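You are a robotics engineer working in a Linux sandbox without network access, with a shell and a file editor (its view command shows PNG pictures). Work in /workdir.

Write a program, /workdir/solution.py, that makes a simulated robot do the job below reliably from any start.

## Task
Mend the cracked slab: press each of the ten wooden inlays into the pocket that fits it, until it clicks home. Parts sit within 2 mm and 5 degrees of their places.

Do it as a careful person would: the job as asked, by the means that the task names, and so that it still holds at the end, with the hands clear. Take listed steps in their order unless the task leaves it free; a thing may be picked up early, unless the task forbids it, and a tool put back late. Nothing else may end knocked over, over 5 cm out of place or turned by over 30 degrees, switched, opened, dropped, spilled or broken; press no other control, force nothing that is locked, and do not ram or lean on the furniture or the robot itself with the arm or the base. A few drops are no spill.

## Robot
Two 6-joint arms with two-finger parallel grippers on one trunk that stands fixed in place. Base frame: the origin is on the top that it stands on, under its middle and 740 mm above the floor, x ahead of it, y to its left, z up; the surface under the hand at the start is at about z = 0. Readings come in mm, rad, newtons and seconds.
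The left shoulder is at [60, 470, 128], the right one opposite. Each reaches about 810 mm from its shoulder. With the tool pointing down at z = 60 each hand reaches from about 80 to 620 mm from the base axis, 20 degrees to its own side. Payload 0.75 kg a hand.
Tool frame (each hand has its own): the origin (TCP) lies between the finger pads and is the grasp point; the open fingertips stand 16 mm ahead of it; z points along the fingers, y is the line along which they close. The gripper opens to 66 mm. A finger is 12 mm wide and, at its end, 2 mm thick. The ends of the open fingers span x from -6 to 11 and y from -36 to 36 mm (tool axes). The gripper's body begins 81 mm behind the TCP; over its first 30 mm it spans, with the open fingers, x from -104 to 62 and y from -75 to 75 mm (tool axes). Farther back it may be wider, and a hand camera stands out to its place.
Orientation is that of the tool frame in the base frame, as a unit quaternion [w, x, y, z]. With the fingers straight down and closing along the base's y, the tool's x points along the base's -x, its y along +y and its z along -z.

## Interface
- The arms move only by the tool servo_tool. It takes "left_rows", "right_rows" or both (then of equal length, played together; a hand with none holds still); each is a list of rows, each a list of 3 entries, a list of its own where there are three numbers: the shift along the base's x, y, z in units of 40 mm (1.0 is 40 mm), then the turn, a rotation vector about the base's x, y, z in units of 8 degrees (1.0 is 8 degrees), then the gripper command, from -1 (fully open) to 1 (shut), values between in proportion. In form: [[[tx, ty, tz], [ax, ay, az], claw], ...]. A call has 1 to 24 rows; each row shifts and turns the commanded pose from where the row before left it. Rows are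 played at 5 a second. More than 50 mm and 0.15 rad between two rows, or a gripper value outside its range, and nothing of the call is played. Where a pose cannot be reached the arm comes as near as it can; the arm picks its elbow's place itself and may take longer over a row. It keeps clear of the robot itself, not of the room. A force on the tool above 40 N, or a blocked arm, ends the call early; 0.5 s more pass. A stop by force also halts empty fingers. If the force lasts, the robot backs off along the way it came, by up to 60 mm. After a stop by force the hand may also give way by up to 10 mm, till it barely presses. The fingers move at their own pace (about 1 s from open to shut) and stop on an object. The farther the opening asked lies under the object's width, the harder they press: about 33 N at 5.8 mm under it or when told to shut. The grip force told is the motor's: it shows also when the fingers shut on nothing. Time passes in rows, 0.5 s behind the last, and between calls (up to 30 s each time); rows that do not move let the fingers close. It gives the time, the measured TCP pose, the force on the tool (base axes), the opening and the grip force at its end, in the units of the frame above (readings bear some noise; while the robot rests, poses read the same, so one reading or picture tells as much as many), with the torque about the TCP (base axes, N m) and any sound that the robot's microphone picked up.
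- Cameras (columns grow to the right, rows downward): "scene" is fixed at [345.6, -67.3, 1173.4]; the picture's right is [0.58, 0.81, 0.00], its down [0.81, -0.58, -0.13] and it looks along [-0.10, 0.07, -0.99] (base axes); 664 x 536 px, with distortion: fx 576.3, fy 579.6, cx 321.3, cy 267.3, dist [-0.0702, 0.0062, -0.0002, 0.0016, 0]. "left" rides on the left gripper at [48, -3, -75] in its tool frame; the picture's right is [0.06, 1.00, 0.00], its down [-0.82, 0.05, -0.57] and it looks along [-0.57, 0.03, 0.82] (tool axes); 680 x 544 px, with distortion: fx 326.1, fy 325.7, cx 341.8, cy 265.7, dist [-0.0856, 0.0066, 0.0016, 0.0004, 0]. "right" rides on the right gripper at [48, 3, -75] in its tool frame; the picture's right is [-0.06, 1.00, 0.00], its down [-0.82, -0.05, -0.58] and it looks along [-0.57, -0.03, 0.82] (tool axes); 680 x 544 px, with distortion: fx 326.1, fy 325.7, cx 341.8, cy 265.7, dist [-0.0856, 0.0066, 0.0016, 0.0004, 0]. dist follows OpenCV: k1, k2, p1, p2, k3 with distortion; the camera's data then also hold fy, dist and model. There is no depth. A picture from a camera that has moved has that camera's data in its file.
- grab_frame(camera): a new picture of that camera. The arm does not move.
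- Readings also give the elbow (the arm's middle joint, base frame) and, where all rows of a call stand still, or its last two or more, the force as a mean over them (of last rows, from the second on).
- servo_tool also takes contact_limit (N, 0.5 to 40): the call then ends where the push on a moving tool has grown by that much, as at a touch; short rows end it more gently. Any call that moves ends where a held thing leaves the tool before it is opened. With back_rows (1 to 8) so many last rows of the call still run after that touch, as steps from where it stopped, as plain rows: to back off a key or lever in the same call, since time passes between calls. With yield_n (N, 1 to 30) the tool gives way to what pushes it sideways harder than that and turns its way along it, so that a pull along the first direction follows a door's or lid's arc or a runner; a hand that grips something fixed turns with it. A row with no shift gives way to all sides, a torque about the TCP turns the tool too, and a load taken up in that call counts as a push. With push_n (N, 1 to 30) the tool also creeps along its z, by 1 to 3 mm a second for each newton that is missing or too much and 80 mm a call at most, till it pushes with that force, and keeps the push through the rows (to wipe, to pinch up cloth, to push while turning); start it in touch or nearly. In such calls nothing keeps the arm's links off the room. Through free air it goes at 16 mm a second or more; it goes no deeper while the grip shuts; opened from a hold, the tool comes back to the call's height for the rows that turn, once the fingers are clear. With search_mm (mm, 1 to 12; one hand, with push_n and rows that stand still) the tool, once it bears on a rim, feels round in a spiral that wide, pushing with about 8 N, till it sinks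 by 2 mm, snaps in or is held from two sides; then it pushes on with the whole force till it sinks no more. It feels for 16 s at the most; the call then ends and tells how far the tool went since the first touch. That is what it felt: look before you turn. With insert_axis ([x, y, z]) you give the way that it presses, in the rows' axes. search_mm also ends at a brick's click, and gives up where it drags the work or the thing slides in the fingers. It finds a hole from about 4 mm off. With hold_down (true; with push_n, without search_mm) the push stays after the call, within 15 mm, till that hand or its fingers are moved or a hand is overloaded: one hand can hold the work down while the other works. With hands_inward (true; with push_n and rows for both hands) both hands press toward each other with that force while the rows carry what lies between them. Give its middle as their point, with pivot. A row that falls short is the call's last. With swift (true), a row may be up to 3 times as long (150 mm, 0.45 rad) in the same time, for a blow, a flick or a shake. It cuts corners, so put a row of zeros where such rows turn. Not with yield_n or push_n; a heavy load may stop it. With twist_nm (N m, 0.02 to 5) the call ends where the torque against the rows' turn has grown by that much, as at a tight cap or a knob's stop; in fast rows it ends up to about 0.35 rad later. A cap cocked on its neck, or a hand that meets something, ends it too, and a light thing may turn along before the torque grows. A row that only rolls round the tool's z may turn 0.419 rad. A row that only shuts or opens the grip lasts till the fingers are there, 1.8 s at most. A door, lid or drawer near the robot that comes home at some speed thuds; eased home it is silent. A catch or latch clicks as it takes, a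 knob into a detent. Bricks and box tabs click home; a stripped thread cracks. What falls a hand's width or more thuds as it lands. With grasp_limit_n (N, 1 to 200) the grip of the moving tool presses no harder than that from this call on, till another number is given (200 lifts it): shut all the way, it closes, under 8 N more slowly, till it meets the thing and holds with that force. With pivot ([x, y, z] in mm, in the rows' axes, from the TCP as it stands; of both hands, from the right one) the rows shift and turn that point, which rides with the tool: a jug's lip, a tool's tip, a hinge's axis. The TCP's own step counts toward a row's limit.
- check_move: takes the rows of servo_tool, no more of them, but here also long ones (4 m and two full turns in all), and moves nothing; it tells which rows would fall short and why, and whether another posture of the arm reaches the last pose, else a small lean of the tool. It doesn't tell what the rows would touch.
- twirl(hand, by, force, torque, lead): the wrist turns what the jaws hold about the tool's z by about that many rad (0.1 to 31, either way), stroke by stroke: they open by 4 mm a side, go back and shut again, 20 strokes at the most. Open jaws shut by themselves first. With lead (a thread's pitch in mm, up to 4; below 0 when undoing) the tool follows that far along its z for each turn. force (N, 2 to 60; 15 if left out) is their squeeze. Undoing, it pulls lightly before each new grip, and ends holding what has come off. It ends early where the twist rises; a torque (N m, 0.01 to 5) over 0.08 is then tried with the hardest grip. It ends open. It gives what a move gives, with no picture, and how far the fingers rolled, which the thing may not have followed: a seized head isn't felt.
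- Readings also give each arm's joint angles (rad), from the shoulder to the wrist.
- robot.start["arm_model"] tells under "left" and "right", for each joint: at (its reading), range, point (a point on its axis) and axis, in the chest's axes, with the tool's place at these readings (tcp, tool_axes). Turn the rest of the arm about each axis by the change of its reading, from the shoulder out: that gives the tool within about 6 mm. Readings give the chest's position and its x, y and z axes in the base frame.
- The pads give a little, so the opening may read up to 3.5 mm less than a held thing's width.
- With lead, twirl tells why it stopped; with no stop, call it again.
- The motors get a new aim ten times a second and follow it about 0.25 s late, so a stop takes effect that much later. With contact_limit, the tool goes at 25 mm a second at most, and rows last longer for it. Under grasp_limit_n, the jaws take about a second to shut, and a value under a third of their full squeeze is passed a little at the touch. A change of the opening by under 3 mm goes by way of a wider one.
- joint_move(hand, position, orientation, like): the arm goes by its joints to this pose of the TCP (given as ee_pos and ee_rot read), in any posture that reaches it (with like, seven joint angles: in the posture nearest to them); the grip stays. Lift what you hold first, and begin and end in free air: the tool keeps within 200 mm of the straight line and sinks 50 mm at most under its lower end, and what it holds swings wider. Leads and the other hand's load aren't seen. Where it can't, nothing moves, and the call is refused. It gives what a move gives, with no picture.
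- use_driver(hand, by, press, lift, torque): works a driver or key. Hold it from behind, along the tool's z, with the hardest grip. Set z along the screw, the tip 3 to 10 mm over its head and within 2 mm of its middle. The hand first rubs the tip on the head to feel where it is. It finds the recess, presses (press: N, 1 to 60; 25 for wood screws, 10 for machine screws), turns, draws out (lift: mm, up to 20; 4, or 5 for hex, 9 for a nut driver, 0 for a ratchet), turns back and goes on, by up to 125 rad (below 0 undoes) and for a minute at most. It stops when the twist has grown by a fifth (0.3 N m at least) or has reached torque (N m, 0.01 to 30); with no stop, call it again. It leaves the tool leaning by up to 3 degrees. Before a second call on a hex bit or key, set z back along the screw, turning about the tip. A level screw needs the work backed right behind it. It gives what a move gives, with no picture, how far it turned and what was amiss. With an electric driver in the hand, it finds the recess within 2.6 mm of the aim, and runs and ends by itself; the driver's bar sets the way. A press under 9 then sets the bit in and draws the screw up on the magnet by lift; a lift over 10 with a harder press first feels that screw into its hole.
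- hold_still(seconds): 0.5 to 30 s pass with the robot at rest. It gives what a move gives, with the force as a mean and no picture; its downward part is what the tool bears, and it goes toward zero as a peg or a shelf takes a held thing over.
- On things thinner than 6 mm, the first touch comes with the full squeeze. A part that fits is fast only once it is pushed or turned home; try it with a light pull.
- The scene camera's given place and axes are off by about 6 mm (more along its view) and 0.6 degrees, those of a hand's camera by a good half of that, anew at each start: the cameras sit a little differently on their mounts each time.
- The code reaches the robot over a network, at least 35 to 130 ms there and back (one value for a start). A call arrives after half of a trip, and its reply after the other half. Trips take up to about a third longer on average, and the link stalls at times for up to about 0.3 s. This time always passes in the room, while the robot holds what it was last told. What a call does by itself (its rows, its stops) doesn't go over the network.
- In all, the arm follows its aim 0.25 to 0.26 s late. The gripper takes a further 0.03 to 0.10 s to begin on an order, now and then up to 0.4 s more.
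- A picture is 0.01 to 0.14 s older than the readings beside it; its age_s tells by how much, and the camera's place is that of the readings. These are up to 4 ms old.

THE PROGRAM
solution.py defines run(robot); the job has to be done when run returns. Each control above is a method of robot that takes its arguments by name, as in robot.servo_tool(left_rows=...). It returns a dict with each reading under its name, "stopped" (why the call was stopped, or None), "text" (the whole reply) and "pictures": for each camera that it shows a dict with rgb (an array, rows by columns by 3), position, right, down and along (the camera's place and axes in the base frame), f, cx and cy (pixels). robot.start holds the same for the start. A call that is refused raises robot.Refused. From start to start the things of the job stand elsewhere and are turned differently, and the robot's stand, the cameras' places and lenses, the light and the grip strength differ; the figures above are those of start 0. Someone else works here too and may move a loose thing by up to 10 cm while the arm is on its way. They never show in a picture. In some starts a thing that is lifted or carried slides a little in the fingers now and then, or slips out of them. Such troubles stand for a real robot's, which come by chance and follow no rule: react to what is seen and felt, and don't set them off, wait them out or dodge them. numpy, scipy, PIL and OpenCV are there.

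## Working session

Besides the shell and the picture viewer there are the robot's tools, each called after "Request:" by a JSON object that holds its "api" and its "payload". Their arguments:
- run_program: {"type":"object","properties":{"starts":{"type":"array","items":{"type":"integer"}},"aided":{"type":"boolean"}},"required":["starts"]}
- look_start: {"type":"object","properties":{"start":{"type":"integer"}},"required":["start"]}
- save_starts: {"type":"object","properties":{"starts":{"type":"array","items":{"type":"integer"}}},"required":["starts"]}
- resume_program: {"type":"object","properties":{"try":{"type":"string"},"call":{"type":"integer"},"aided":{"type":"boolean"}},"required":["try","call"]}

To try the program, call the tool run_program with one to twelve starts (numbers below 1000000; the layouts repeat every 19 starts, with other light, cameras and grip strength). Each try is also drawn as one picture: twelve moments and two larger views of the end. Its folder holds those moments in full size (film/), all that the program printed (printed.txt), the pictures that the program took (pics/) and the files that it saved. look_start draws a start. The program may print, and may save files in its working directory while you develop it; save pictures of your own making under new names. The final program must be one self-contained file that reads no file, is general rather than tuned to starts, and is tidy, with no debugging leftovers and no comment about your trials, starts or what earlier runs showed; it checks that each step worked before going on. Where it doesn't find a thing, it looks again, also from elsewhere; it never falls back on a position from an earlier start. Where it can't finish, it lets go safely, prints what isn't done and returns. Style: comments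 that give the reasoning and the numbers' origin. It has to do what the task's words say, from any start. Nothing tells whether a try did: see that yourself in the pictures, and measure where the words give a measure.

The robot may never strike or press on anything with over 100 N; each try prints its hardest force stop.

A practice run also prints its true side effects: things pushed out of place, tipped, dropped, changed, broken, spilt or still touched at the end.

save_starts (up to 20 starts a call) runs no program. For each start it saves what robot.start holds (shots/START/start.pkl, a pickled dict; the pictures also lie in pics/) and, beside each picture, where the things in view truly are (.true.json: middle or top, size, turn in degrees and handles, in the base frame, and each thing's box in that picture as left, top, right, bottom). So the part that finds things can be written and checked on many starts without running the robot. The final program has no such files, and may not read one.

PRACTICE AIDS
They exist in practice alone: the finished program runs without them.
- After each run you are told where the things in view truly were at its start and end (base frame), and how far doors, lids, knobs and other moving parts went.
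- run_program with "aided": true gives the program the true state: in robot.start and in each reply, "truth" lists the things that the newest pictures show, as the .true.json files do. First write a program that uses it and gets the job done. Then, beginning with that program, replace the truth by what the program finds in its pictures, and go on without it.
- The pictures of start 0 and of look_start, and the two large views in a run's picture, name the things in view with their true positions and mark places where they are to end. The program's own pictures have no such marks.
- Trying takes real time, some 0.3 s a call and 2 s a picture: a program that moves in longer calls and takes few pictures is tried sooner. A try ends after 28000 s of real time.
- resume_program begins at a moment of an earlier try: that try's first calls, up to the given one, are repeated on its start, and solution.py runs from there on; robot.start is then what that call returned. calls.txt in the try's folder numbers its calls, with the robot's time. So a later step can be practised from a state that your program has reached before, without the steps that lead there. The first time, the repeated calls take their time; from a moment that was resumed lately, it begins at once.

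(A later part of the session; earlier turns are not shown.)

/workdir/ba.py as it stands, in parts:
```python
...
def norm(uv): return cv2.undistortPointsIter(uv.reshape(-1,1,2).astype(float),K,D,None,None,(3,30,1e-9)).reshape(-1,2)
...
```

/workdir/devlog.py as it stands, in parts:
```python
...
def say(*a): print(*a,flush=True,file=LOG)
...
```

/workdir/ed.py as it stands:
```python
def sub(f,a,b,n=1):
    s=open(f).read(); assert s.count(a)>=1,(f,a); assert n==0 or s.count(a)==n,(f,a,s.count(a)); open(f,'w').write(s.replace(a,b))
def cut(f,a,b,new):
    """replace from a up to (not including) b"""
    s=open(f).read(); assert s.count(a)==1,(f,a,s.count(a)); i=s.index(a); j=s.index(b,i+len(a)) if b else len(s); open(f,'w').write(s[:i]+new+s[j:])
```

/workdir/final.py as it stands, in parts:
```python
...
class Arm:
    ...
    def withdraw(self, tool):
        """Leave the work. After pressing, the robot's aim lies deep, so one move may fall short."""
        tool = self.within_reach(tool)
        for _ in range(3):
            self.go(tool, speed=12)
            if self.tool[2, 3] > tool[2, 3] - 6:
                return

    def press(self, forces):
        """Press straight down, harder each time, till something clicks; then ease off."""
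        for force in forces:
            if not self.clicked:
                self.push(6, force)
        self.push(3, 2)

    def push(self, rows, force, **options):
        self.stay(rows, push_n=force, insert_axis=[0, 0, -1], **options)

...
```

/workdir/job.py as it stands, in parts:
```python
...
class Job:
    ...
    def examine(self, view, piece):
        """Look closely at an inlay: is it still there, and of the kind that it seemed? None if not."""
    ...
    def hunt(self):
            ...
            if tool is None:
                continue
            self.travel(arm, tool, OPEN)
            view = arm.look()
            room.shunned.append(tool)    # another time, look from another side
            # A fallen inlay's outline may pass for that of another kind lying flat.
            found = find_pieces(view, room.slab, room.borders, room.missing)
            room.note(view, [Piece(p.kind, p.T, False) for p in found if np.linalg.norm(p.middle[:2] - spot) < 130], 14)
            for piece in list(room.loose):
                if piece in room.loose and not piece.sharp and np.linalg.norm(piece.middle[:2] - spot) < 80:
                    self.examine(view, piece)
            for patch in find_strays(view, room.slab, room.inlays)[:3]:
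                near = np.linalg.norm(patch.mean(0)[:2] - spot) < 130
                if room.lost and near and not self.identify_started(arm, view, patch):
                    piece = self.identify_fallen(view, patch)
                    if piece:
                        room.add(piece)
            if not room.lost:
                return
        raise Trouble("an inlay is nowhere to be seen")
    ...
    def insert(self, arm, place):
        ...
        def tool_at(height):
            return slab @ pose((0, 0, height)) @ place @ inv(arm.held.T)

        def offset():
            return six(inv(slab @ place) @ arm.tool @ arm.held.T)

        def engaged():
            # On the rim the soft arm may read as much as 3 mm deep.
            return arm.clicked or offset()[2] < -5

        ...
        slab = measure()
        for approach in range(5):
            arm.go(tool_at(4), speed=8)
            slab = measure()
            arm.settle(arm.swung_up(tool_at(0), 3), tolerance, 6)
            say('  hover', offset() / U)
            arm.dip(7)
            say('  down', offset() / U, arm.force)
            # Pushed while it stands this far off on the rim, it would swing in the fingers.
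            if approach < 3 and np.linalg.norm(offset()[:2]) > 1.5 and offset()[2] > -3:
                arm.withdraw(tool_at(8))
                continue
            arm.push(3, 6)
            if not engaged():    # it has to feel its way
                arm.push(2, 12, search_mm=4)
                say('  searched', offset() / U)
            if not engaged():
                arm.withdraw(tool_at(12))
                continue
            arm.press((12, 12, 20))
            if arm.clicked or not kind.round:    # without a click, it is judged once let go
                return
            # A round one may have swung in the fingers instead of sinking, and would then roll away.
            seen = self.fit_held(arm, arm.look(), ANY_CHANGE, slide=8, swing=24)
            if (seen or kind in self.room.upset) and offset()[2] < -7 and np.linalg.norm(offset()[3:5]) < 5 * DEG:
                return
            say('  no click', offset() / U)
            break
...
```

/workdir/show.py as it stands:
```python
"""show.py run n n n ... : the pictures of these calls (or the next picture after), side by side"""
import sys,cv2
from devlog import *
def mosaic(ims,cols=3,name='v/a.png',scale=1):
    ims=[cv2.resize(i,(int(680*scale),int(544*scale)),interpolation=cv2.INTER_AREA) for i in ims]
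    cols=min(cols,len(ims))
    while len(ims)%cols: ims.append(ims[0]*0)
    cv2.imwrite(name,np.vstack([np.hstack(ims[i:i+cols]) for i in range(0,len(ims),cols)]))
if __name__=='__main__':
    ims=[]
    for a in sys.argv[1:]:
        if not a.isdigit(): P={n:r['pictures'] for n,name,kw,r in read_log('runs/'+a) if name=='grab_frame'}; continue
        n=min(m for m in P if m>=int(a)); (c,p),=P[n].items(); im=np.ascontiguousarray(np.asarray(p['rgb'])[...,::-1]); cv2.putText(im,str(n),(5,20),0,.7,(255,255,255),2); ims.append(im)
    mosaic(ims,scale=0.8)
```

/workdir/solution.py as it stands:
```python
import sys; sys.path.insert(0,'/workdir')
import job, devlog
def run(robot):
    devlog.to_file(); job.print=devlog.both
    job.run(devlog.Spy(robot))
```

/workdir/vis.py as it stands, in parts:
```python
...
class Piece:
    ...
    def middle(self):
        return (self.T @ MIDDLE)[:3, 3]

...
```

```bash
cd /workdir && python st.py 029 round; for s in 1034 1036; do echo "== $s"; grep -n -B16 -A30 -E "nowhere|does not go" runs/029_start$s/say.txt | cut -c1-150; done | head -150
```

```text
round 41 direct 3 push 25 search 13 no click 6 unsettled 8
butterfly 93 direct 7 push 57 search 29 no click 12 unsettled 22
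1020 r22 [0.1 1.  3.4 0.3 0.4 0.2] [-0.1  0.3 -1.8 -0.2  0.6  0.2] 4 - 
1020 r16 [-0.1  0.2  1.5 -0.   0.2  0.1] [0.1 1.9 0.  0.3 0.3 0.1] 1 - NOCLICK
1020 r16 [ 0.2 -0.3  3.4 -0.2 -0.   0.1] [-0.2 -0.4 -1.2 -0.4 -0.2 -0.1] 1 [ -0.9   1.8 -13.6  -0.5   0.   -0.1] 
1020 r30 [ 0.5  0.3  4.4 -0.3 -0.5  0.1] [-0.5 -0.8 -0.2 -0.8  0.1  0. ] 3 - 
1021 r22 [-0.1  0.4  3.9 -0.4 -0.2  1.1] [-0.5 -0.4 -1.  -0.8  0.1  1.1] 3 - 
1021 r30 [-0.1  0.9  4.5  0.2 -0.3  0.1] [-0.7  0.5 -0.  -0.  -0.1 -0. ] 1 - 
1021 r16 [-2.1 -0.3  4.6 -0.7  0.5  0.3] [-0.8 -0.6  1.6 -0.7 -0.1  0.3] 0 [  0.3  -0.7 -14.8  -1.1   1.3   0.9] NOCLICK
1022 r22 [ 0.1  1.2  4.5  0.3  0.3 -0.4] [-1.   0.3 -1.3 -0.1  0.9 -0.5] 2 - 
1022 r30 [ 0.5 -0.1  3.9  0.2 -0.3  0.3] [-0.1 -0.3 -1.1 -0.   0.1  0.4] 1 - 
1022 r16 [-0.8 -0.2  2.6 -0.3 -0.4 -0.2] [ 1.6  0.2 -2.  -0.3 -1.2 -0.2] 0 - NOCLICK
1022 r16 [-0.5  0.   3.2 -0.2  0.2 -0.3] [ 0.9  0.1 -0.1 -0.3 -0.4 -0.2] 2 [ -2.9  -1.  -17.   -0.3   1.   -0.3] 
1023 r22 [ 0.7  1.3  2.8 -0.4  0.2  0.7] [-0.2  0.2 -0.8 -1.   0.6  0.8] 3 - 
1023 r16 [ 0.2 -0.8  4.4 -1.  -0.1 -0.3] [-0.7  0.6  2.7 -0.5  0.1 -0.3] 1 [  1.9  -0.2 -13.3  -0.7  -0.5  -0.3] 
1023 r30 [ 0.3  0.1  3.6  0.8 -0.3 -0.2] [ 0.5  0.2  2.8  0.9 -0.3 -0.3] 2 - 
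1024 r22 [ 0.3 -0.1  3.7 -0.2 -0.2 -0.1] [-0.2 -0.6 -1.4 -0.6  0.3 -0. ] 3 - 
1024 r16 [-0.4  0.5  1.5 -0.6 -0.3 -0.3] [  0.8   0.2 -10.7  -0.9  -1.2  -0.4] 2 - 
1024 r30 [-0.1  0.1  3.6 -0.2 -0.2  0. ] [-0.5  0.1  0.1 -0.3 -0.1 -0. ] 2 - 
1025 r22 [ 0.6 -0.   2.8  0.1 -0.4 -0.2] [ 0.  -0.7 -4.6 -0.6  0.2 -0.1] 1 - 
1025 r16 [ 0.1 -0.7  1.6 -0.  -0.6  0.5] [ 0.3 -0.6 -1.3  0.  -0.5  0.5] 2 - 
1025 r30 [-1.4 -0.5  1.6 -0.4 -0.1 -0.6] [-0.7 -0.6 -0.4 -0.6 -0.1 -0.4] 4 [  0.3   0.6 -11.6  -0.5  -0.4  -0.4] 
1027 r22 [ 0.7  0.2  3.2  0.  -0.3 -0. ] [ 0.2 -0.5 -2.9 -0.4  0.  -0.1] 1 - 
1027 r30 [-0.3 -0.8  3.6 -0.  -0.1  0.1] [ 1.1  0.3 -1.4  0.4 -0.7 -0. ] 4 [  2.1   1.  -13.1   0.7  -1.    0. ] 
1027 r16 [ 0.5 -0.5  4.5 -0.3 -0.5  0.2] [-0.8 -0.  -0.8 -0.2  0.1  0. ] 0 - 
1029 r22 [-0.2  0.8  3.8 -0.3  0.2 -0.3] [-0.5 -0.3 -2.2 -0.8  0.6 -0.1] 2 - 
1029 r16 [-0.2 -0.1  4.7  0.4 -0.  -0. ] [ 0.   0.2  4.6  0.5 -0.1  0. ] 1 [ -1.7  -1.7 -14.8   0.1   1.5  -0.2] 
1029 r30 [-0.4  0.1  3.2 -0.2  0.   0.2] [ 0.1 -1.2 -0.8 -0.3 -0.4  0.5] 4 - 
1032 r22 [ 0.6  1.   2.7  0.2  0.  -0.1] [ 0.1 -0.1 -3.4 -0.5  0.7 -0. ] 2 - 
1032 r16 [-0.5  0.3  4.1 -0.3  0.3 -0. ] [-0.7  0.8  1.4 -0.1  0.2 -0. ] 2 [  1.1  -0.6 -14.1  -0.6   0.7   1. ] NOCLICK
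1032 r16 [ 0.3 -0.5  2.4 -0.  -0.2  0.3] [ 0.4 -0.7 -1.7  0.2 -0.4  0.3] -0 [  0.3  -0.5 -15.5   0.1  -0.2   0.3] 
1032 r30 [ 0.3 -0.6  2.5 -0.3 -0.3  0.1] [ 1.2 -0.6 -2.  -0.  -0.8  0.2] 4 [  1.   -0.2 -14.6   0.3  -1.2   0.1] 
1034 r16 [-0.2  0.2  1.9  0.  -0.2  0.2] [ 0.8 -0.1 -1.1 -0.1 -0.5  0.1] 2 - 
1034 r22 [ 1.3  0.1  2.6 -1.2  0.1 -1.2] [-0.3 -0.5 -4.  -2.   0.6 -1.5] 2 - 
1034 r30 [-0.6  0.3  3.   0.3  0.5  0. ] [-0.5 -0.4 -3.  -0.2  0.9  0.2] 1 - 
1035 r22 [ 0.3  0.6  2.2  0.5 -0.1 -1.2] [-0.2  0.2 -5.2 -0.2  0.7 -1.3] 2 - 
1035 r30 [ 0.6  0.6  3.8 -0.  -0.3  0.1] [-0.6 -0.2 -1.  -0.4  0.2  0.1] 4 [  0.4  -0.2 -11.8  -0.4   0.1   0.1] 
1035 r16 [-1.8  1.   3.   0.4  0.4  0.2] [-1.7  0.7 -2.1  0.6  0.5  0.2] 4 - NOCLICK
1035 r16 [ 0.2 -0.8  3.5 -0.3 -0.  -0. ] [-0.4  0.7 -2.   0.2  0.2 -0. ] 1 - 
1036 r22 [ 0.9  0.9  4.8  0.4 -0.3  0. ] [ 0.2 -0.1 -0.8 -0.1  0.3  0. ] 2 - 
1036 r16 [-0.3  0.1  4.6 -0.7 -0.3 -0.5] [ 0.5 -0.  -0.2 -0.7 -0.8 -0.5] 1 [ 2.5 -0.1 -9.7 -0.8  0.8 -0.6] NOCLICK
1036 r16 [ 0.3  0.   2.8  0.4  0.4 -0.1] [ 0.5  0.9 -2.   0.6  0.5 -0.1] 2 - 
1036 r30 [ 0.2  0.8  4.  -0.3 -0.3 -0.6] [ 0.8  0.9  0.2 -0.3 -0.3 -0.5] 2 [  0.2   0.2 -12.2  -0.4  -0.3  -0.4] 
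== 1034
100-hunt [318.1  -1.7]
101-hunt [319.9 158.3]
102-hunt [ 110 -340]
103-hunt [ 110 -120]
104-hunt [110 120]
105-hunt [110 340]
106-hunt [ 300 -540]
107-hunt [ 300 -340]
108-hunt [300 340]
109-hunt [300 540]
110-hunt [ 490 -540]
111-hunt [ 490 -340]
112-hunt [ 490 -120]
113-hunt [490 120]
114-hunt [490 340]
115-hunt [490 540]
116:Trying again: an inlay is nowhere to be seen
117-  scene slab 0.89 [ 0.4  0.1 -1.3  0.   0.  -0. ]
118-survey [('r22', 361, -293), ('b48', 324, -322), ('b56', 500, -103), ('b88', 102, -243), ('b40', 594, 177), ('r30', 93, 78), ('b72', 149, 249)]
119-pick round 22 right 0.0 [ 361.  -293.4   11. ] call 167
120-  examine round 22 1.00 144 [-1.  -0.6  1.   0.4 -0.5  0. ]
121-  refit 1.00 144 [ 0.3 -0.3  0.4  0.6 -0.8 -0. ]
122-      settled 0 [ 0.2 -0.1 -0.7 -0.1  0.2 -0.1]
123-  shut 20.4 22
124-  held 1.00 69 [-0.4  0.2 -0.9  0.6 -0.1 -0. ]
125-deliver round 22 0.0 15.4
126-  still 0.93 64
127-  held 0.93 64 [-0.  0. -0.  0.  0. -0.]
128-  slab 0.85 223 [ 0.1 -0.3  0.2 -0.4 -0.  -0.2]
129-  still 0.94 65
130-  held 0.94 65 [-0. -0. -0. -0.  0. -0.]
131-  slab 0.85 180 [ 0.  -0.3 -0.3  0.1 -0.2  0.2]
132-      unsettled [-1.  -0.3  0.4  1.6 -0.3  1.2]
133-  hover [ 1.3  0.1  2.6 -1.2  0.1 -1.2]
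134-  down [-0.3 -0.5 -4.  -2.   0.6 -1.5] [-1.5 -1.3  2. ]
135-      push 6 [ 279.2 -176.3   50.2] [ 0.  -0.8  4.7] False
136-    #188 309.2  ['heard: snap']
137-      push 12 [ 279.1 -176.3   49.1] [-0.7 -2.  13.2] True
138-      push 2 [ 279.1 -176.3   49.1] [-1.4 -2.5 -1.2] True
139-pick round 30 right 0.4 [93.3 77.9 10.4] call 191
140-  examine round 30 0.96 123 [-0.2 -1.2 -2.  -2.5  0.1 -0. ]
141-  refit 0.99 132 [ 0.8  0.3  0.1 -0.8 -0.1  0. ]
142-      settled 2 [-0.9 -0.1 -0.7 -0.1 -0.2  0.3]
143-  shut 28.3 30
144-  held 0.99 83 [-0.9  0.1 -0.8  0.1  0.  -0. ]
145-deliver round 30 0.0 15.4
146-  still 0.71 60
== 1036
145-  held 0.88 51 [-0.  -0.   0.  -0.   0.1  0. ]
146-  slab 0.75 219 [ 0.6  0.3 -0.  -0.1 -0.2 -0.2]
147-      unsettled [-0.3  0.1 -1.6  0.1 -0.9  0.5]
148-  hover [-0.3  0.1  4.6 -0.7 -0.3 -0.5]
149-  down [ 0.5 -0.  -0.2 -0.7 -0.8 -0.5] [-4.  -3.7  1.3]
150-      push 6 [433.3 -22.3  59.2] [ 0.2 -0.1  5.3] False
151-    #194 294.8 stopped in row 2 (right hand): it sank and bears again, or is held from two sides; the commanded pose is now the measured one []
152-      push 12 search_mm [429.6 -27.3  51.5] [-1.1 -1.7  1.4] False
153-  searched [ 2.5 -0.1 -9.7 -0.8  0.8 -0.6]
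154-      push 12 [431.1 -25.2  50.4] [-1.4 -1.4 12.6] False
155-      push 12 [431.3 -24.7  50.2] [-2.8 -1.9 13.8] False
156-      push 20 [432.5 -22.1  45.8] [-4.5 -5.3 21.1] False
157-      push 2 [431.9 -23.5  45.9] [-4.7 -3.   5.5] False
158-  still 0.31 15
159-  held 0.84 67 [ 8.  -0.5  3.1  0.1 -1.  -0. ]
160-  no click [ -3.    0.1 -15.1  -0.4   2.7  -0.7]
161:Trying again: the round 16 does not go into its pocket
162-  scene slab 0.89 [-0.4 -0.3 -0.1  0.  -0.   0.1]
163-survey [('r30', 527, 156), ('b72', 536, 48), ('b88', 602, -188)]
164-deliver round 16 0.6 15.3
165-  held 0.95 81 [-0.5 -0.   9.1  1.5 21.9 -0. ]
166-      push 3 [ 280.8 -444.    27.7] [ 0.4 -0.1  3. ] False
167-  set down [ 284.3 -450.     0.     0.     0.   120. ] [-0.3  0.5 -3.6 -0.2  0.8  0.4] [ 0.4 -0.1  3. ]
168-pick round 16 right 1.9 [ 283.8 -449.6   11. ] call 211
169-  examine round 16 0.98 145 [ 0.5 -0.8  0.1  0.8  0.4  0. ]
170-  refit 0.99 147 [ 0.1 -0.7  0.4 -0.2 -1.7  0. ]
171-      settled 1 [-0.9  0.8 -0.7  0.   0.5 -0.1]
172-  shut 14.5 16
173-  held 1.00 76 [-1.2  0.1 -2.4  0.5 -0.1 -0. ]
174-deliver round 16 0.6 16.8
175-  still 0.99 75
176-  held 0.99 75 [-0.1  0.  -0.  -0.   0.1 -0. ]
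177-  slab 0.87 209 [-0.5 -0.3 -1.  -0.1  0.   0.1]
178-  still 0.95 72
179-  held 0.95 72 [-0.1  0.   0.   0.   0.1 -0. ]
180-  slab 0.88 183 [-0.1  0.2 -0.6 -0.   0.   0. ]
181-      settled 3 [-0.3  0.   0.3  0.2 -0.7  0.1]
182-  hover [ 0.3  0.   2.8  0.4  0.4 -0.1]
183-  down [ 0.5  0.9 -2.   0.6  0.5 -0.1] [1.2 0.2 2.5]
184-      push 6 [433.9 -18.7  54.7] [1.  1.3 2.3] False
185-    #230 351.1  ['heard: snap']
186-      push 12 [434.8 -17.7  47.8] [-0.2  0.4 13.7] True
187-      push 2 [434.4 -18.2  47.7] [-5.  -4.3  1.8] True
188-pick round 30 left 10.4 [527.4 155.5  11. ] call 234
189-  examine round 30 1.00 80 [-0.   0.3  0.3  0.   0.   0. ]
190-  refit 1.00 120 [-0.4 -0.2 -0.3  0.3  0.6 -0. ]
191-      settled 1 [-0.4 -0.4  0.8 -0.1  0.1 -0. ]
```

```bash
cd /workdir && grep -h -B9 -A4 "has slid" runs/029_*/say.txt | grep -v -E "survey|scene slab|settled|push|pick|examine" | cut -c1-130
```

```text
  refit 1.00 134 [ 0.4 -0.6  0.  -0.5 -0.9 -0. ]
  shut 14.2 16
  held 0.98 48 [ 1.2 -0.3 -2.  -0.5 -0.1 -0. ]
deliver round 16 0.7 16.5
  still 0.69 34
  held 0.90 44 [ 0.2  0.  -3.1  0.1 -0.1  0. ]
Trying again: the round 16 has slid in the fingers
deliver round 16 0.9 16.5
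  held 0.94 72 [ 0.1  0.1  0.9  0.  -0.8 -0. ]
--
  refit 0.99 284 [-0.2 -0.2 -0.1  0.8  0.3  0.1]
  shut 14.0 12.8
  held 1.00 108 [-0.5  0.1 -0.8  0.3 -0.4  0.2]
deliver butterfly 88 0.0 15.3
  still 0.70 76
  held 1.00 108 [ 0.6  0.  -2.7  0.  -0.1  0. ]
Trying again: the butterfly 88 has slid in the fingers
deliver butterfly 88 0.0 15.3
  held 1.00 108 [ 0.5  0.  -2.6  0.  -0.1 -0.1]
--
  refit 0.99 287 [-0.3  0.1  0.1  0.4  0.5 -0. ]
  shut 14.0 12.5
  held 1.00 117 [-0.5  0.   1.5 -0.1 -0.   0.1]
deliver butterfly 72 1.3 12.9
  still 0.31 36
  held 0.31 36 [ 0.  0. -0.  0. -0. -0.]
Trying again: the butterfly 72 has slid in the fingers
deliver butterfly 72 7.3 12.9
  held 0.99 141 [ 1.9  0.2 -0.   0.5 -6.9  0. ]
--
  refit 0.98 121 [ 0.3 -0.8  0.1 -4.6  0.4  0. ]
  shut 14.4 16
  held 1.00 59 [-0.9 -0.5 -1.5 -1.2  0.  -0. ]
deliver round 16 0.5 16.0
  still 0.40 23
  held 0.98 65 [-0.1  0.4 -2.6  0.3 -0.  -0. ]
Trying again: the round 16 has slid in the fingers
deliver round 16 0.7 16.0
  held 0.99 87 [ 0.1  0.4 -2.5  0.5 -0.8 -0. ]
--
  refit 1.00 120 [ 0.4 -0.4  0.  -1.1 -0.3  0. ]
  shut 28.3 30
  held 0.97 84 [ 1.  -0.2  1.  -0.4 -0.4 -0. ]
deliver round 30 0.0 13.5
  still 0.80 70
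  held 0.98 84 [ 0.  -0.1 -2.1 -0.1 -0.2 -0. ]
Trying again: the round 30 has slid in the fingers
deliver round 30 0.0 13.5
  held 0.92 97 [-0.1 -0.1  0.1 -0.3 -0.1 -0. ]
--
  refit 1.00 80 [-0.1  0.3 -0.3  0.1  0.   0. ]
  shut 28.9 30
  held 1.00 64 [-1.9  0.2  1.3  0.6  0.   0. ]
deliver round 30 0.0 13.3
  still 0.73 47
  held 0.90 57 [-0.1 -0.1 -2.4 -0.   0.   0. ]
Trying again: the round 30 has slid in the fingers
deliver round 30 0.0 13.3
  held 0.97 61 [-0.1  0.1 -0.1  0.3  0.4 -0. ]
--
  refit 0.97 221 [ 0.8  0.3  0.7  0.9 -0.3  0.1]
  shut 9.7 8.3
  held 1.00 91 [-0.  -0.  -0.4  0.  -0.7 -0.1]
deliver butterfly 56 0.0 14.8
  still 0.42 38
  held 0.99 90 [ 0.1 -0.  -2.4 -0.   0.1  0.1]
Trying again: the butterfly 56 has slid in the fingers
deliver butterfly 56 0.0 14.8
  held 1.00 105 [ 0.3 -0.1 -5.3 -0.4 -0.2 -0.1]
--
  refit 0.97 222 [ 0.1  0.1 -0.   0.9  0.1  0. ]
  shut 10.1 8.3
  held 1.00 88 [ 2.1 -0.1  1.4 -0.  -0.5 -0.6]
deliver butterfly 56 0.0 13.1
  still 0.34 30
  held 0.99 88 [-1.8 -0.  -2.3 -0.2 -0.1  0.3]
Trying again: the butterfly 56 has slid in the fingers
deliver butterfly 56 6.0 13.1
  held 1.00 104 [-1.7 -0.  -2.5 -0.3 -0.3  0.4]
--
  refit 1.00 80 [ 0.1  0.4  0.1  0.   0.1 -0. ]
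  shut 28.4 30
  held 1.00 61 [-0.6  0.   3.4  0.1 -0.  -0. ]
deliver round 30 0.0 11.2
  still 0.62 38
  held 0.97 58 [-0.6 -0.1 -8.8 -0.   0.   0. ]
Trying again: the round 30 has slid in the fingers
deliver round 30 0.0 11.2
  held 1.00 96 [-1.   0.1 -5.9  0.2  1.7  0. ]
--
  shut 14.5 16
  held 1.00 67 [-1.7  0.2 -1.1  0.7 -0.   0. ]
deliver round 16 0.0 15.6
  still 0.82 55
  held 0.82 55 [-0.   0.   0.   0.   0.1 -0. ]
  slab 0.78 227 [-0.1 -0.4 -0.1 -0.1 -0.1 -0.1]
  still 0.74 50
  held 0.94 63 [-0.5  0.1  2.1  0.1  0.1  0. ]
Trying again: the round 16 has slid in the fingers
deliver round 16 0.0 15.6
  held 0.99 89 [ 0.1  0.1  0.7  0.  -0.8  0. ]
```

```bash
cd /workdir && sed -n 84,101p runs/029_start1034/say.txt | cut -c1-220; grep -n grab runs/029_start1034/calls.txt | sed -n 28,45p | tr '\n' ' '; ls runs/029_start1034/pics | grep scene.png | tr '\n' ' '
```

```text
  scene slab 0.90 [ 0.2  0.  -0.6  0.   0.   0. ]
survey [('b40', 594, 177), ('b56', 499, -103), ('b72', 150, 251), ('b48', 325, -321), ('b88', 104, -244), ('r30', 94, 80), ('r22', 361, -292)]
hunt [ 360.8 -292.1]
  examine butterfly 48 0.96 217 [ 0.2 -0.2  0.7 -0.4 -0.7 -0.8]
hunt [ 324.7 -321.1]
hunt [ 499.2 -102.5]
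  examine butterfly 56 0.98 203 [-0.4 -0.  -0.4  0.  -1.   0. ]
hunt [ 104.  -244.2]
  examine butterfly 88 1.00 321 [ 0.1  0.5 -0.3 -0.7 -1.2 -1.3]
hunt [593.7 177.3]
  examine butterfly 40 0.92 169 [ 1.2 -0.4 -2.  -0.1 -1.5 -1.6]
hunt [94.4 80.3]
  examine round 30 1.00 146 [-0.2  0.5 -0.6 -1.  -0.5 -0. ]
hunt [150.5 251. ]
  examine butterfly 72 1.00 252 [-0.6  0.3  0.6  0.2 -1.9  1.3]
hunt [ 316.2 -161.7]
hunt [318.1  -1.7]
hunt [319.9 158.3]
99:99 169.4 s grab_frame 104:104 175.6 s grab_frame 105:105 176.7 s grab_frame 107:107 180.0 s grab_frame 109:109 182.0 s grab_frame 111:111 184.9 s grab_frame 113:113 189.0 s grab_frame 116:116 196.7 s grab_frame 118:118 201.2 s grab_frame 120:120 205.8 s grab_frame 123:123 212.4 s grab_frame 125:125 214.8 s grab_frame 128:128 221.6 s grab_frame 131:131 228.4 s grab_frame 133:133 232.7 s grab_frame 136:136 240.4 s grab_frame 138:138 244.0 s grab_frame 141:141 249.0 s grab_frame 000_scene.png 001_scene.png 027_scene.png 126_scene.png 127_scene.png 197_scene.png 396_scene.png 397_scene.png 
```

```bash
cd /workdir && sed -n 76,86p runs/029_start1034/say.txt | cut -c1-220; python show.py 029_start1034 97 104 107 109
```

```text
      push 12 [379.9  22.7  47.9] [-0.3  0.6 12.8] True
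      push 2 [379.8  22.8  48. ] [-3.   5.4  0.7] True
pick round 22 right 0.0 [ 436.2 -278.2   11. ] call 93
  examine round 22 1.00 144 [-0.2  0.1  1.9 -0.1 -1.2 -0. ]
  refit 0.18 27 [ 4.4 -1.5  0.8  0.2  0.1  0. ]
Trying again: the round 22 is not where it was
  scene slab 0.90 [-0.4 -0.1 -0.5  0.   0.  -0. ]
survey [('b40', 594, 177), ('b56', 499, -103), ('b72', 150, 251), ('b48', 325, -321), ('b88', 104, -244), ('r30', 95, 80), ('r22', 362, -292)]
  scene slab 0.90 [ 0.2  0.  -0.6  0.   0.   0. ]
survey [('b40', 594, 177), ('b56', 499, -103), ('b72', 150, 251), ('b48', 325, -321), ('b88', 104, -244), ('r30', 94, 80), ('r22', 361, -292)]
hunt [ 360.8 -292.1]
```

View /workdir/v/a.png

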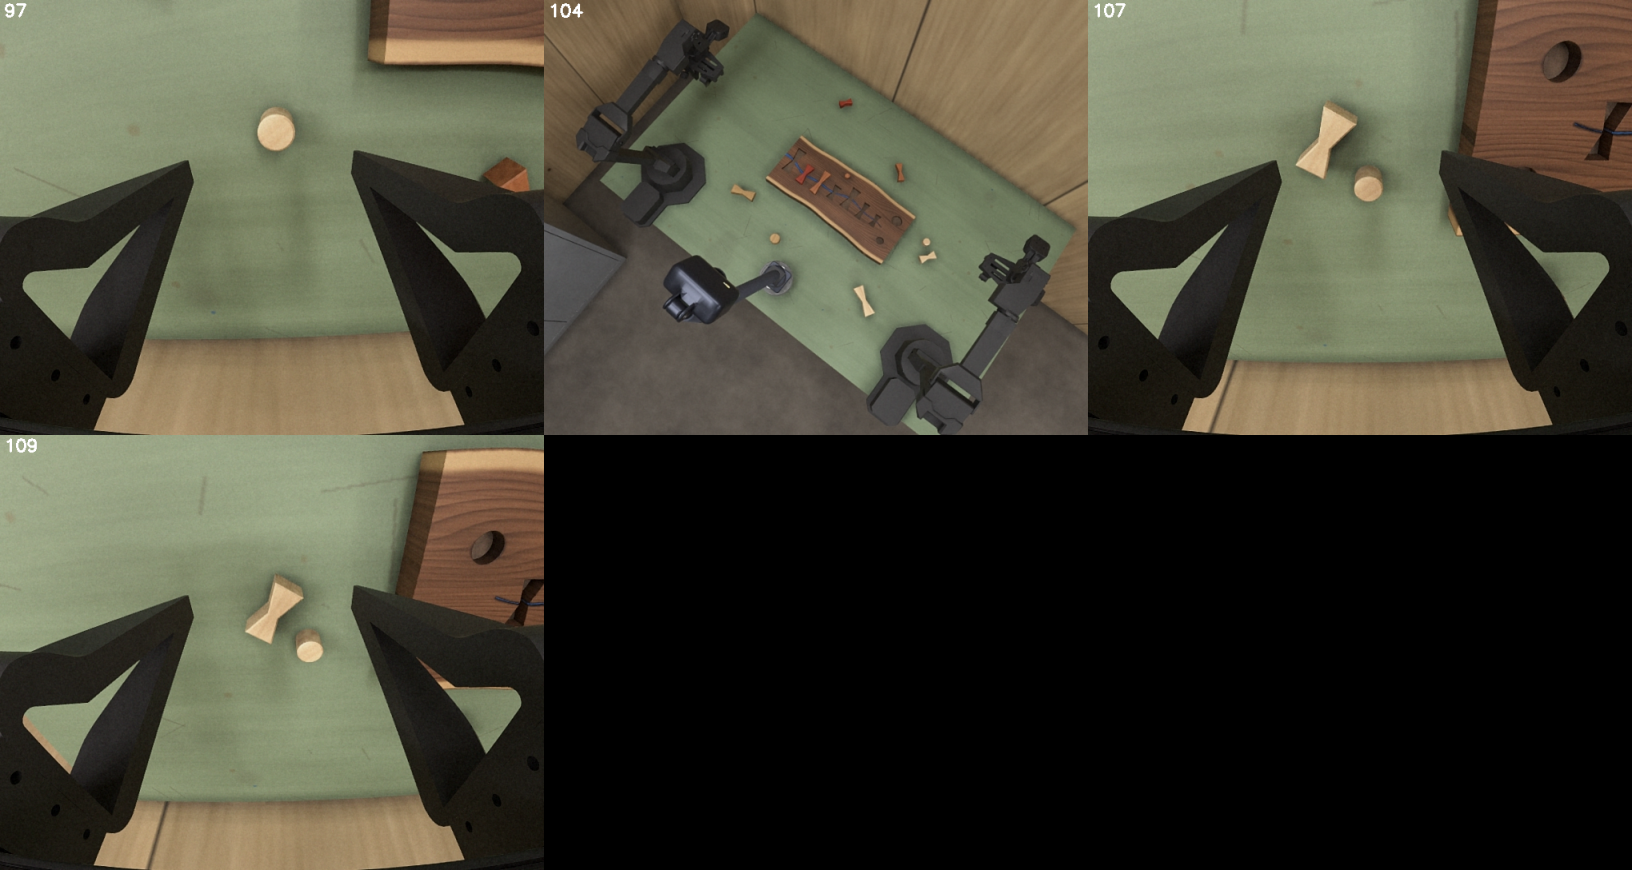

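```bash
cd /workdir && cat > e6.py <<'E'
from ed import *
sub('job.py','''            for piece in list(room.loose):
                if piece in room.loose and not piece.sharp and np.linalg.norm(piece.middle[:2] - spot) < 80:
                    self.examine(view, piece)
''','''            for piece in [piece for piece in room.loose if not piece.sharp or piece.kind in room.fallen]:
                if np.linalg.norm(piece.middle[:2] - spot) < 80:
                    self.examine(view, piece)
''')
cut('job.py','''            # Pushed while it stands this far off on the rim''','''            arm.press((12, 12, 20))''','''            # Pushed or dragged on the rim it may swing in the fingers, a round one above all.
            # So it feels its way only after clean approaches have failed.
            wary = approach < 3
            if not (wary and np.linalg.norm(offset()[:2]) > 1.5 and offset()[2] > -3):
                arm.push(3, 6)
                if not engaged() and not (wary and kind.round):
                    arm.push(2, 12, search_mm=4)
                    say('  searched', offset() / U)
            if not engaged():
                arm.withdraw(tool_at(10))
                continue
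''')
E
python e6.py && python -c "import job" && cat clumsy.py clumsy_solution.py
```

```text
"""practice only: lets go of some inlays on the way, to exercise the recovery"""
import sys; sys.path.insert(0,'/workdir')
from job import *
import devlog
class Clumsy(Job):
    def deliver(self, arm):
        k=arm.held.kind; rnd=self.rnd; room=self.room
        if k not in self.to_drop or not arm.held.sharp: return super().deliver(arm)
        self.to_drop.remove(k)
        for _ in range(200):
            how=rnd.choice(['slab','edge','table'],p=[.5,.25,.25])
            x={'slab':rnd.uniform(-70,70),'edge':rnd.choice([-1,1])*rnd.uniform(88,108),'table':rnd.uniform(-200,200)}[how]
            p=apply(room.slab,(x,rnd.uniform(-330,330) if how=='table' else rnd.uniform(-200,200),0))
            if how=='table' and room.clearance(np.r_[p[:2],0],[])<20: continue
            lean=rnd.choice([0,1])*rnd.uniform(-1,1,2)*28*DEG
            T=pose((*p[:2],room.cruise+rnd.uniform(0,12)+k.length/2*abs(lean[1])),(0,0,rnd.uniform(-3,3)))@pose(turn=(*lean,0))
            tool=T@inv(arm.held.T); v=np.r_[unit(rnd.normal(size=2))*25,0]
            if all(room.effort(arm,t[None])[0]<3 and arm.joints_for(t) is not None and cheapest(arm,t[None],[0])[1]<1 for t in (shifted(tool,-v),shifted(tool,2*v))): break
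        self.travel(arm,shifted(tool,-v))
        held,arm.held=arm.held,None
        arm.go(shifted(tool,2*v),grip=arm.opening+14,speed=25); arm.stay(1,grip=0); arm.held=held
        say('DROP',k.name,how,p,lean/DEG)
        raise Trouble('dropped on purpose')
def run(robot,n=4):
    job=Clumsy(devlog.Spy(robot)); job.rnd=np.random.default_rng(int(abs(robot.start['left_ee_pos'][0])*1000+abs(robot.start['right_ee_pos'][1])*10))
    job.to_drop=[KINDS[i] for i in job.rnd.choice(10,n,replace=False)]
    job.work(); job.finish()
import sys; sys.path.insert(0,'/workdir')
import clumsy
def run(robot):
    import job, devlog; devlog.to_file(); job.print=devlog.both
    clumsy.run(robot)
```

```bash
cd /workdir && cp clumsy_solution.py solution.py
```

```text
(no output)
```

Request:
{"api": "run_program", "payload": {"starts": [1040,1041,1043,1045,1047,1050,1052,1054]}}

```text
start 1040: the program ran to its end; ended at 1514 s after 881 calls; force stops 0; side effects: none; picture: runs/030_start1040/film.png
truly, at the start (base frame, mm): butterfly inlay middle [429.0, -340.0, 11.0], turned 1.0 degrees; butterfly inlay middle [220.0, 437.0, 11.0], turned 112.0 degrees; butterfly inlay middle [457.0, 403.0, 11.0], turned 8.0 degrees; butterfly inlay middle [266.0, -248.0, 11.0], turned 34.0 degrees; butterfly inlay middle [367.0, 365.0, 11.0], turned 5.0 degrees; butterfly inlay middle [139.0, -316.0, 11.0], turned 108.0 degrees; butterfly inlay middle [168.0, 355.0, 11.0], turned 31.0 degrees; round inlay middle [76.0, 121.0, 11.0], turned -5.0 degrees; round inlay middle [211.0, -50.0, 11.0], turned 37.0 degrees; round inlay middle [521.0, -361.0, 11.0], turned 1.0 degrees; cracked slab middle [368.0, 50.0, 15.0], turned -90.0 degrees
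truly, at the end (base frame, mm): butterfly inlay middle [374.0, 236.0, 29.0], turned -90.0 degrees; butterfly inlay middle [358.0, 181.0, 29.0], turned 90.0 degrees; butterfly inlay middle [365.0, 127.0, 29.0], turned -90.0 degrees; butterfly inlay middle [366.0, 75.0, 29.0], turned 90.0 degrees; butterfly inlay middle [381.0, 23.0, 29.0], turned 90.0 degrees; butterfly inlay middle [223.0, -36.0, 11.0], turned 169.0 degrees; butterfly inlay middle [371.0, -77.0, 29.0], turned -90.0 degrees; round inlay middle [411.0, -131.0, 29.0], turned -100.0 degrees; round inlay middle [393.0, -27.0, 39.0], turned -29.0 degrees; round inlay middle [433.0, 73.0, 29.0], turned -61.0 degrees
Trying again: dropped on purpose
Trying again: dropped on purpose
Trying again: an inlay is nowhere to be seen
Trying again: the butterfly 56 has slid in the fingers
Trying again: the inlay is not where it was
Trying again: the butterfly 56 has slid in the fingers
Trying again: the inlay is not where it was
Trying again: dropped on purpose
Trying again: an inlay is nowhere to be seen
Trying again: the butterfly 56 has slid in the fingers
Trying again: the inlay is not where it was
Trying again: the butterfly 56 has slid in the fingers
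Trying again: the butterfly 56 has swung in the fingers
Trying again: the inlay is not where it was
Trying again: the butterfly 56 has slid in the fingers
Trying again: the inlay is not where it was
Trying again: the butterfly 56 has slid in the fingers
Trying again: the inlay is not where it was
Trying again: dropped on purpose
Trying again: an inlay is nowhere to be seen
Trying again: the butterfly 56 has slid in the fingers
Not done: butterfly 56, round 22

start 1041: the program ran to its end; ended at 1207 s after 680 calls; force stops 0; side effects: none; picture: runs/030_start1041/film.png
truly, at the start (base frame, mm): butterfly inlay middle [551.0, -68.0, 11.0], turned -167.0 degrees; butterfly inlay middle [165.0, 274.0, 11.0], turned -81.0 degrees; butterfly inlay middle [272.0, 265.0, 11.0], turned 12.0 degrees; butterfly inlay middle [338.0, -318.0, 11.0], turned 59.0 degrees; butterfly inlay middle [541.0, 89.0, 11.0], turned 67.0 degrees; butterfly inlay middle [440.0, -342.0, 11.0], turned -71.0 degrees; butterfly inlay middle [360.0, 239.0, 11.0], turned 75.0 degrees; round inlay middle [122.0, 65.0, 11.0], turned 69.0 degrees; round inlay middle [185.0, -159.0, 11.0], turned 171.0 degrees; round inlay middle [218.0, -6.0, 11.0], turned -3.0 degrees; cracked slab middle [368.0, -50.0, 15.0], turned -90.0 degrees
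truly, at the end (base frame, mm): butterfly inlay middle [377.0, 132.0, 29.0], turned 89.0 degrees; butterfly inlay middle [360.0, 77.0, 29.0], turned -91.0 degrees; butterfly inlay middle [367.0, 23.0, 29.0], turned -91.0 degrees; butterfly inlay middle [367.0, -29.0, 29.0], turned 89.0 degrees; butterfly inlay middle [382.0, -81.0, 29.0], turned -91.0 degrees; butterfly inlay middle [372.0, -133.0, 29.0], turned -91.0 degrees; butterfly inlay middle [370.0, -181.0, 29.0], turned -91.0 degrees; round inlay middle [410.0, -235.0, 29.0], turned -33.0 degrees; round inlay middle [328.0, -228.0, 29.0], turned 170.0 degrees; round inlay middle [230.0, -38.0, 11.0], turned 128.0 degrees
Trying again: dropped on purpose
Trying again: dropped on purpose
Trying again: dropped on purpose
Trying again: dropped on purpose
Trying again: no inlay is within reach
Trying again: the fingers missed the round 16
Trying again: no inlay is within reach
Trying again: the fingers missed the round 16
Trying again: the fingers missed the round 16
Trying again: no inlay is within reach
Trying again: the fingers missed the round 16
Trying again: no inlay is within reach
Trying again: the fingers missed the round 16
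Trying again: the fingers missed the round 16
Trying again: no inlay is within reach
Trying again: the fingers missed the round 16
Trying again: no inlay is within reach
Trying again: the fingers missed the round 16
Trying again: the fingers missed the round 16
Trying again: no inlay is within reach
Trying again: the round 16 has slid in the fingers
Not done: round 16

start 1043: the program ran to its end; ended at 866 s after 538 calls; force stops 0; side effects: none; picture: runs/030_start1043/film.png
truly, at the start (base frame, mm): butterfly inlay middle [408.0, -370.0, 11.0], turned 114.0 degrees; butterfly inlay middle [177.0, 158.0, 11.0], turned 137.0 degrees; butterfly inlay middle [594.0, 329.0, 11.0], turned -62.0 degrees; butterfly inlay middle [148.0, 67.0, 11.0], turned 142.0 degrees; butterfly inlay middle [513.0, 247.0, 11.0], turned 172.0 degrees; butterfly inlay middle [569.0, -235.0, 11.0], turned 108.0 degrees; butterfly inlay middle [383.0, 323.0, 11.0], turned 123.0 degrees; round inlay middle [203.0, 319.0, 11.0], turned 93.0 degrees; round inlay middle [392.0, -292.0, 11.0], turned 165.0 degrees; round inlay middle [267.0, -361.0, 11.0], turned 69.0 degrees; cracked slab middle [368.0, 50.0, 15.0], turned -90.0 degrees
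truly, at the end (base frame, mm): butterfly inlay middle [373.0, 235.0, 29.0], turned 90.0 degrees; butterfly inlay middle [357.0, 180.0, 29.0], turned 90.0 degrees; butterfly inlay middle [364.0, 126.0, 29.0], turned 90.0 degrees; butterfly inlay middle [365.0, 74.0, 29.0], turned 89.0 degrees; butterfly inlay middle [380.0, 22.0, 29.0], turned 90.0 degrees; butterfly inlay middle [371.0, -30.0, 29.0], turned -90.0 degrees; butterfly inlay middle [370.0, -78.0, 29.0], turned 90.0 degrees; round inlay middle [410.0, -132.0, 29.0], turned -113.0 degrees; round inlay middle [328.0, -126.0, 29.0], turned 169.0 degrees; round inlay middle [432.0, 72.0, 29.0], turned -2.0 degrees
Trying again: dropped on purpose
Trying again: dropped on purpose
Trying again: the butterfly 72 has slid in the fingers
Trying again: stopped in row 2 (left hand): the held thing left the tool; the commanded pose is now the measured one
Trying again: dropped on purpose
Trying again: the butterfly 40 is not where it was
Trying again: dropped on purpose
All ten inlays are home.

start 1045: the program ran to its end; ended at 915 s after 554 calls; force stops 0; side effects: none; picture: runs/030_start1045/film.png
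truly, at the start (base frame, mm): butterfly inlay middle [300.0, -306.0, 11.0], turned 79.0 degrees; butterfly inlay middle [375.0, 494.0, 11.0], turned -77.0 degrees; butterfly inlay middle [368.0, 394.0, 11.0], turned 138.0 degrees; butterfly inlay middle [163.0, 23.0, 11.0], turned 138.0 degrees; butterfly inlay middle [550.0, 137.0, 11.0], turned 86.0 degrees; butterfly inlay middle [240.0, -493.0, 11.0], turned -126.0 degrees; butterfly inlay middle [432.0, 291.0, 11.0], turned 178.0 degrees; round inlay middle [159.0, 89.0, 11.0], turned 60.0 degrees; round inlay middle [119.0, -188.0, 11.0], turned 9.0 degrees; round inlay middle [523.0, -78.0, 11.0], turned -71.0 degrees; cracked slab middle [318.0, 0.0, 15.0], turned -90.0 degrees
truly, at the end (base frame, mm): 
Trying again: dropped on purpose
Trying again: dropped on purpose
Trying again: an inlay is nowhere to be seen
Trying again: dropped on purpose
Trying again: dropped on purpose
All ten inlays are home.

start 1047: the program ran to its end; ended at 1804 s after 951 calls; force stops 0; side effects: none; picture: runs/030_start1047/film.png
truly, at the start (base frame, mm): butterfly inlay middle [451.0, -347.0, 11.0], turned -15.0 degrees; butterfly inlay middle [200.0, 201.0, 11.0], turned -75.0 degrees; butterfly inlay middle [377.0, 515.0, 11.0], turned -48.0 degrees; butterfly inlay middle [419.0, -174.0, 11.0], turned -107.0 degrees; butterfly inlay middle [272.0, 452.0, 11.0], turned 29.0 degrees; butterfly inlay middle [533.0, 197.0, 11.0], turned 25.0 degrees; butterfly inlay middle [584.0, 389.0, 11.0], turned -58.0 degrees; round inlay middle [418.0, 388.0, 11.0], turned 147.0 degrees; round inlay middle [655.0, -185.0, 11.0], turned 55.0 degrees; round inlay middle [235.0, 139.0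, 11.0], turned -74.0 degrees; cracked slab middle [368.0, 100.0, 15.0], turned -90.0 degrees
truly, at the end (base frame, mm): butterfly inlay middle [373.0, 285.0, 29.0], turned -90.0 degrees; butterfly inlay middle [357.0, 230.0, 29.0], turned -90.0 degrees; butterfly inlay middle [364.0, 176.0, 29.0], turned -90.0 degrees; butterfly inlay middle [365.0, 124.0, 29.0], turned -91.0 degrees; butterfly inlay middle [380.0, 72.0, 29.0], turned -90.0 degrees; butterfly inlay middle [370.0, 20.0, 29.0], turned 90.0 degrees; butterfly inlay middle [369.0, -28.0, 29.0], turned -90.0 degrees; round inlay middle [409.0, -82.0, 29.0], turned 110.0 degrees; round inlay middle [327.0, -76.0, 29.0], turned 124.0 degrees; round inlay middle [432.0, 122.0, 29.0], turned 113.0 degrees
Trying again: dropped on purpose
Trying again: dropped on purpose
Trying again: an inlay is nowhere to be seen
Trying again: dropped on purpose
Trying again: an inlay is nowhere to be seen
Trying again: dropped on purpose
Trying again: an inlay is nowhere to be seen
Trying again: the inlay is not where it was
Trying again: an inlay is nowhere to be seen
Trying again: the butterfly 88 is not where it was
Trying again: an inlay is nowhere to be seen
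Trying again: an inlay is nowhere to be seen
All ten inlays are home.

start 1050: the program ran to its end; ended at 1128 s after 676 calls; force stops 0; side effects: none; picture: runs/030_start1050/film.png
truly, at the start (base frame, mm): butterfly inlay middle [504.0, -486.0, 11.0], turned -153.0 degrees; butterfly inlay middle [128.0, 62.0, 11.0], turned -135.0 degrees; butterfly inlay middle [360.0, 232.0, 11.0], turned -144.0 degrees; butterfly inlay middle [190.0, -14.0, 11.0], turned 79.0 degrees; butterfly inlay middle [253.0, 259.0, 11.0], turned 109.0 degrees; butterfly inlay middle [447.0, -365.0, 11.0], turned -132.0 degrees; butterfly inlay middle [406.0, 325.0, 11.0], turned -41.0 degrees; round inlay middle [592.0, -69.0, 11.0], turned 118.0 degrees; round inlay middle [392.0, -489.0, 11.0], turned -43.0 degrees; round inlay middle [338.0, -295.0, 11.0], turned -87.0 degrees; cracked slab middle [368.0, -50.0, 15.0], turned -90.0 degrees
truly, at the end (base frame, mm): butterfly inlay middle [374.0, 136.0, 29.0], turned 90.0 degrees; butterfly inlay middle [358.0, 81.0, 29.0], turned -90.0 degrees; butterfly inlay middle [365.0, 27.0, 29.0], turned -90.0 degrees; butterfly inlay middle [366.0, -25.0, 29.0], turned -90.0 degrees; butterfly inlay middle [381.0, -77.0, 29.0], turned -90.0 degrees; butterfly inlay middle [372.0, -129.0, 29.0], turned 90.0 degrees; butterfly inlay middle [371.0, -177.0, 29.0], turned -90.0 degrees; round inlay middle [411.0, -231.0, 29.0], turned -174.0 degrees; round inlay middle [329.0, -225.0, 29.0], turned 156.0 degrees; round inlay middle [433.0, -27.0, 29.0], turned 111.0 degrees
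Trying again: dropped on purpose
Trying again: dropped on purpose
Trying again: dropped on purpose
Trying again: the fingers missed the butterfly 64
Trying again: the round 16 has slid in the fingers
Trying again: dropped on purpose
All ten inlays are home.

start 1052: the program ran to its end; ended at 739 s after 477 calls; force stops 0; side effects: none; picture: runs/030_start1052/film.png
truly, at the start (base frame, mm): butterfly inlay middle [187.0, -237.0, 11.0], turned -126.0 degrees; butterfly inlay middle [103.0, 4.0, 11.0], turned 130.0 degrees; butterfly inlay middle [258.0, 230.0, 11.0], turned 4.0 degrees; butterfly inlay middle [598.0, -108.0, 11.0], turned -45.0 degrees; butterfly inlay middle [96.0, 151.0, 11.0], turned -170.0 degrees; butterfly inlay middle [264.0, -384.0, 11.0], turned 94.0 degrees; butterfly inlay middle [533.0, 202.0, 11.0], turned 105.0 degrees; round inlay middle [429.0, 236.0, 11.0], turned 126.0 degrees; round inlay middle [443.0, -319.0, 11.0], turned -94.0 degrees; round inlay middle [559.0, -200.0, 11.0], turned 126.0 degrees; cracked slab middle [368.0, -50.0, 15.0], turned -90.0 degrees
truly, at the end (base frame, mm): butterfly inlay middle [375.0, 139.0, 29.0], turned 90.0 degrees; butterfly inlay middle [359.0, 84.0, 29.0], turned 90.0 degrees; butterfly inlay middle [268.0, -41.0, 11.0], turned 179.0 degrees; butterfly inlay middle [368.0, -22.0, 29.0], turned -90.0 degrees; butterfly inlay middle [384.0, -74.0, 29.0], turned 91.0 degrees; butterfly inlay middle [375.0, -126.0, 29.0], turned 91.0 degrees; butterfly inlay middle [375.0, -174.0, 29.0], turned -90.0 degrees; round inlay middle [415.0, -228.0, 29.0], turned 19.0 degrees; round inlay middle [333.0, -222.0, 29.0], turned -96.0 degrees; round inlay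 middle [435.0, -24.0, 29.0], turned 28.0 degrees
Trying again: dropped on purpose
Trying again: dropped on purpose
Trying again: dropped on purpose
Trying again: dropped on purpose
Trying again: no inlay is within reach
Trying again: no inlay is within reach
Trying again: no inlay is within reach
Trying again: no inlay is within reach
Trying again: no inlay is within reach
Trying again: no inlay is within reach
Trying again: no inlay is within reach
Trying again: no inlay is within reach
Trying again: no inlay is within reach
Trying again: no inlay is within reach
Trying again: no inlay is within reach
Trying again: no inlay is within reach
Trying again: no inlay is within reach
Trying again: no inlay is within reach
Trying again: no inlay is within reach
Trying again: no inlay is within reach
Trying again: no inlay is within reach
Not done: butterfly 80

start 1054: the program ran to its end; ended at 2795 s after 1378 calls; force stops 0; side effects: none; picture: runs/030_start1054/film.png
truly, at the start (base frame, mm): butterfly inlay middle [167.0, -207.0, 11.0], turned 3.0 degrees; butterfly inlay middle [601.0, 55.0, 11.0], turned 127.0 degrees; butterfly inlay middle [355.0, 394.0, 11.0], turned -172.0 degrees; butterfly inlay middle [111.0, -334.0, 11.0], turned -175.0 degrees; butterfly inlay middle [505.0, 249.0, 11.0], turned 5.0 degrees; butterfly inlay middle [487.0, -219.0, 11.0], turned -166.0 degrees; butterfly inlay middle [528.0, -1.0, 11.0], turned 93.0 degrees; round inlay middle [136.0, -111.0, 11.0], turned -73.0 degrees; round inlay middle [537.0, -315.0, 11.0], turned -144.0 degrees; round inlay middle [185.0, -387.0, 11.0], turned 99.0 degrees; cracked slab middle [318.0, -100.0, 15.0], turned -90.0 degrees
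truly, at the end (base frame, mm): butterfly inlay middle [323.0, 85.0, 29.0], turned -90.0 degrees; butterfly inlay middle [307.0, 30.0, 29.0], turned -90.0 degrees; butterfly inlay middle [314.0, -24.0, 29.0], turned -90.0 degrees; butterfly inlay middle [315.0, -76.0, 29.0], turned 90.0 degrees; butterfly inlay middle [330.0, -128.0, 29.0], turned -90.0 degrees; butterfly inlay middle [321.0, -180.0, 29.0], turned 90.0 degrees; butterfly inlay middle [320.0, -228.0, 29.0], turned 90.0 degrees; round inlay middle [360.0, -282.0, 29.0], turned -68.0 degrees; round inlay middle [278.0, -276.0, 29.0], turned 178.0 degrees; round inlay middle [213.0, -264.0, 11.0], turned 88.0 degrees; cracked slab middle [318.0, -100.0, 15.0], turned -90.0 degrees
Trying again: dropped on purpose
Trying again: dropped on purpose
Trying again: an inlay is nowhere to be seen
Trying again: dropped on purpose
Trying again: an inlay is nowhere to be seen
Trying again: dropped on purpose
Trying again: an inlay is nowhere to be seen
Trying again: an inlay is nowhere to be seen
Trying again: an inlay is nowhere to be seen
Trying again: an inlay is nowhere to be seen
Trying again: an inlay is nowhere to be seen
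Trying again: an inlay is nowhere to be seen
Trying again: an inlay is nowhere to be seen
Trying again: an inlay is nowhere to be seen
Trying again: an inlay is nowhere to be seen
Trying again: an inlay is nowhere to be seen
Trying again: an inlay is nowhere to be seen
Trying again: no inlay is within reach
Trying again: an inlay is nowhere to be seen
Trying again: the round 16 is not where it was
Trying again: an inlay is nowhere to be seen
Not done: round 16
```

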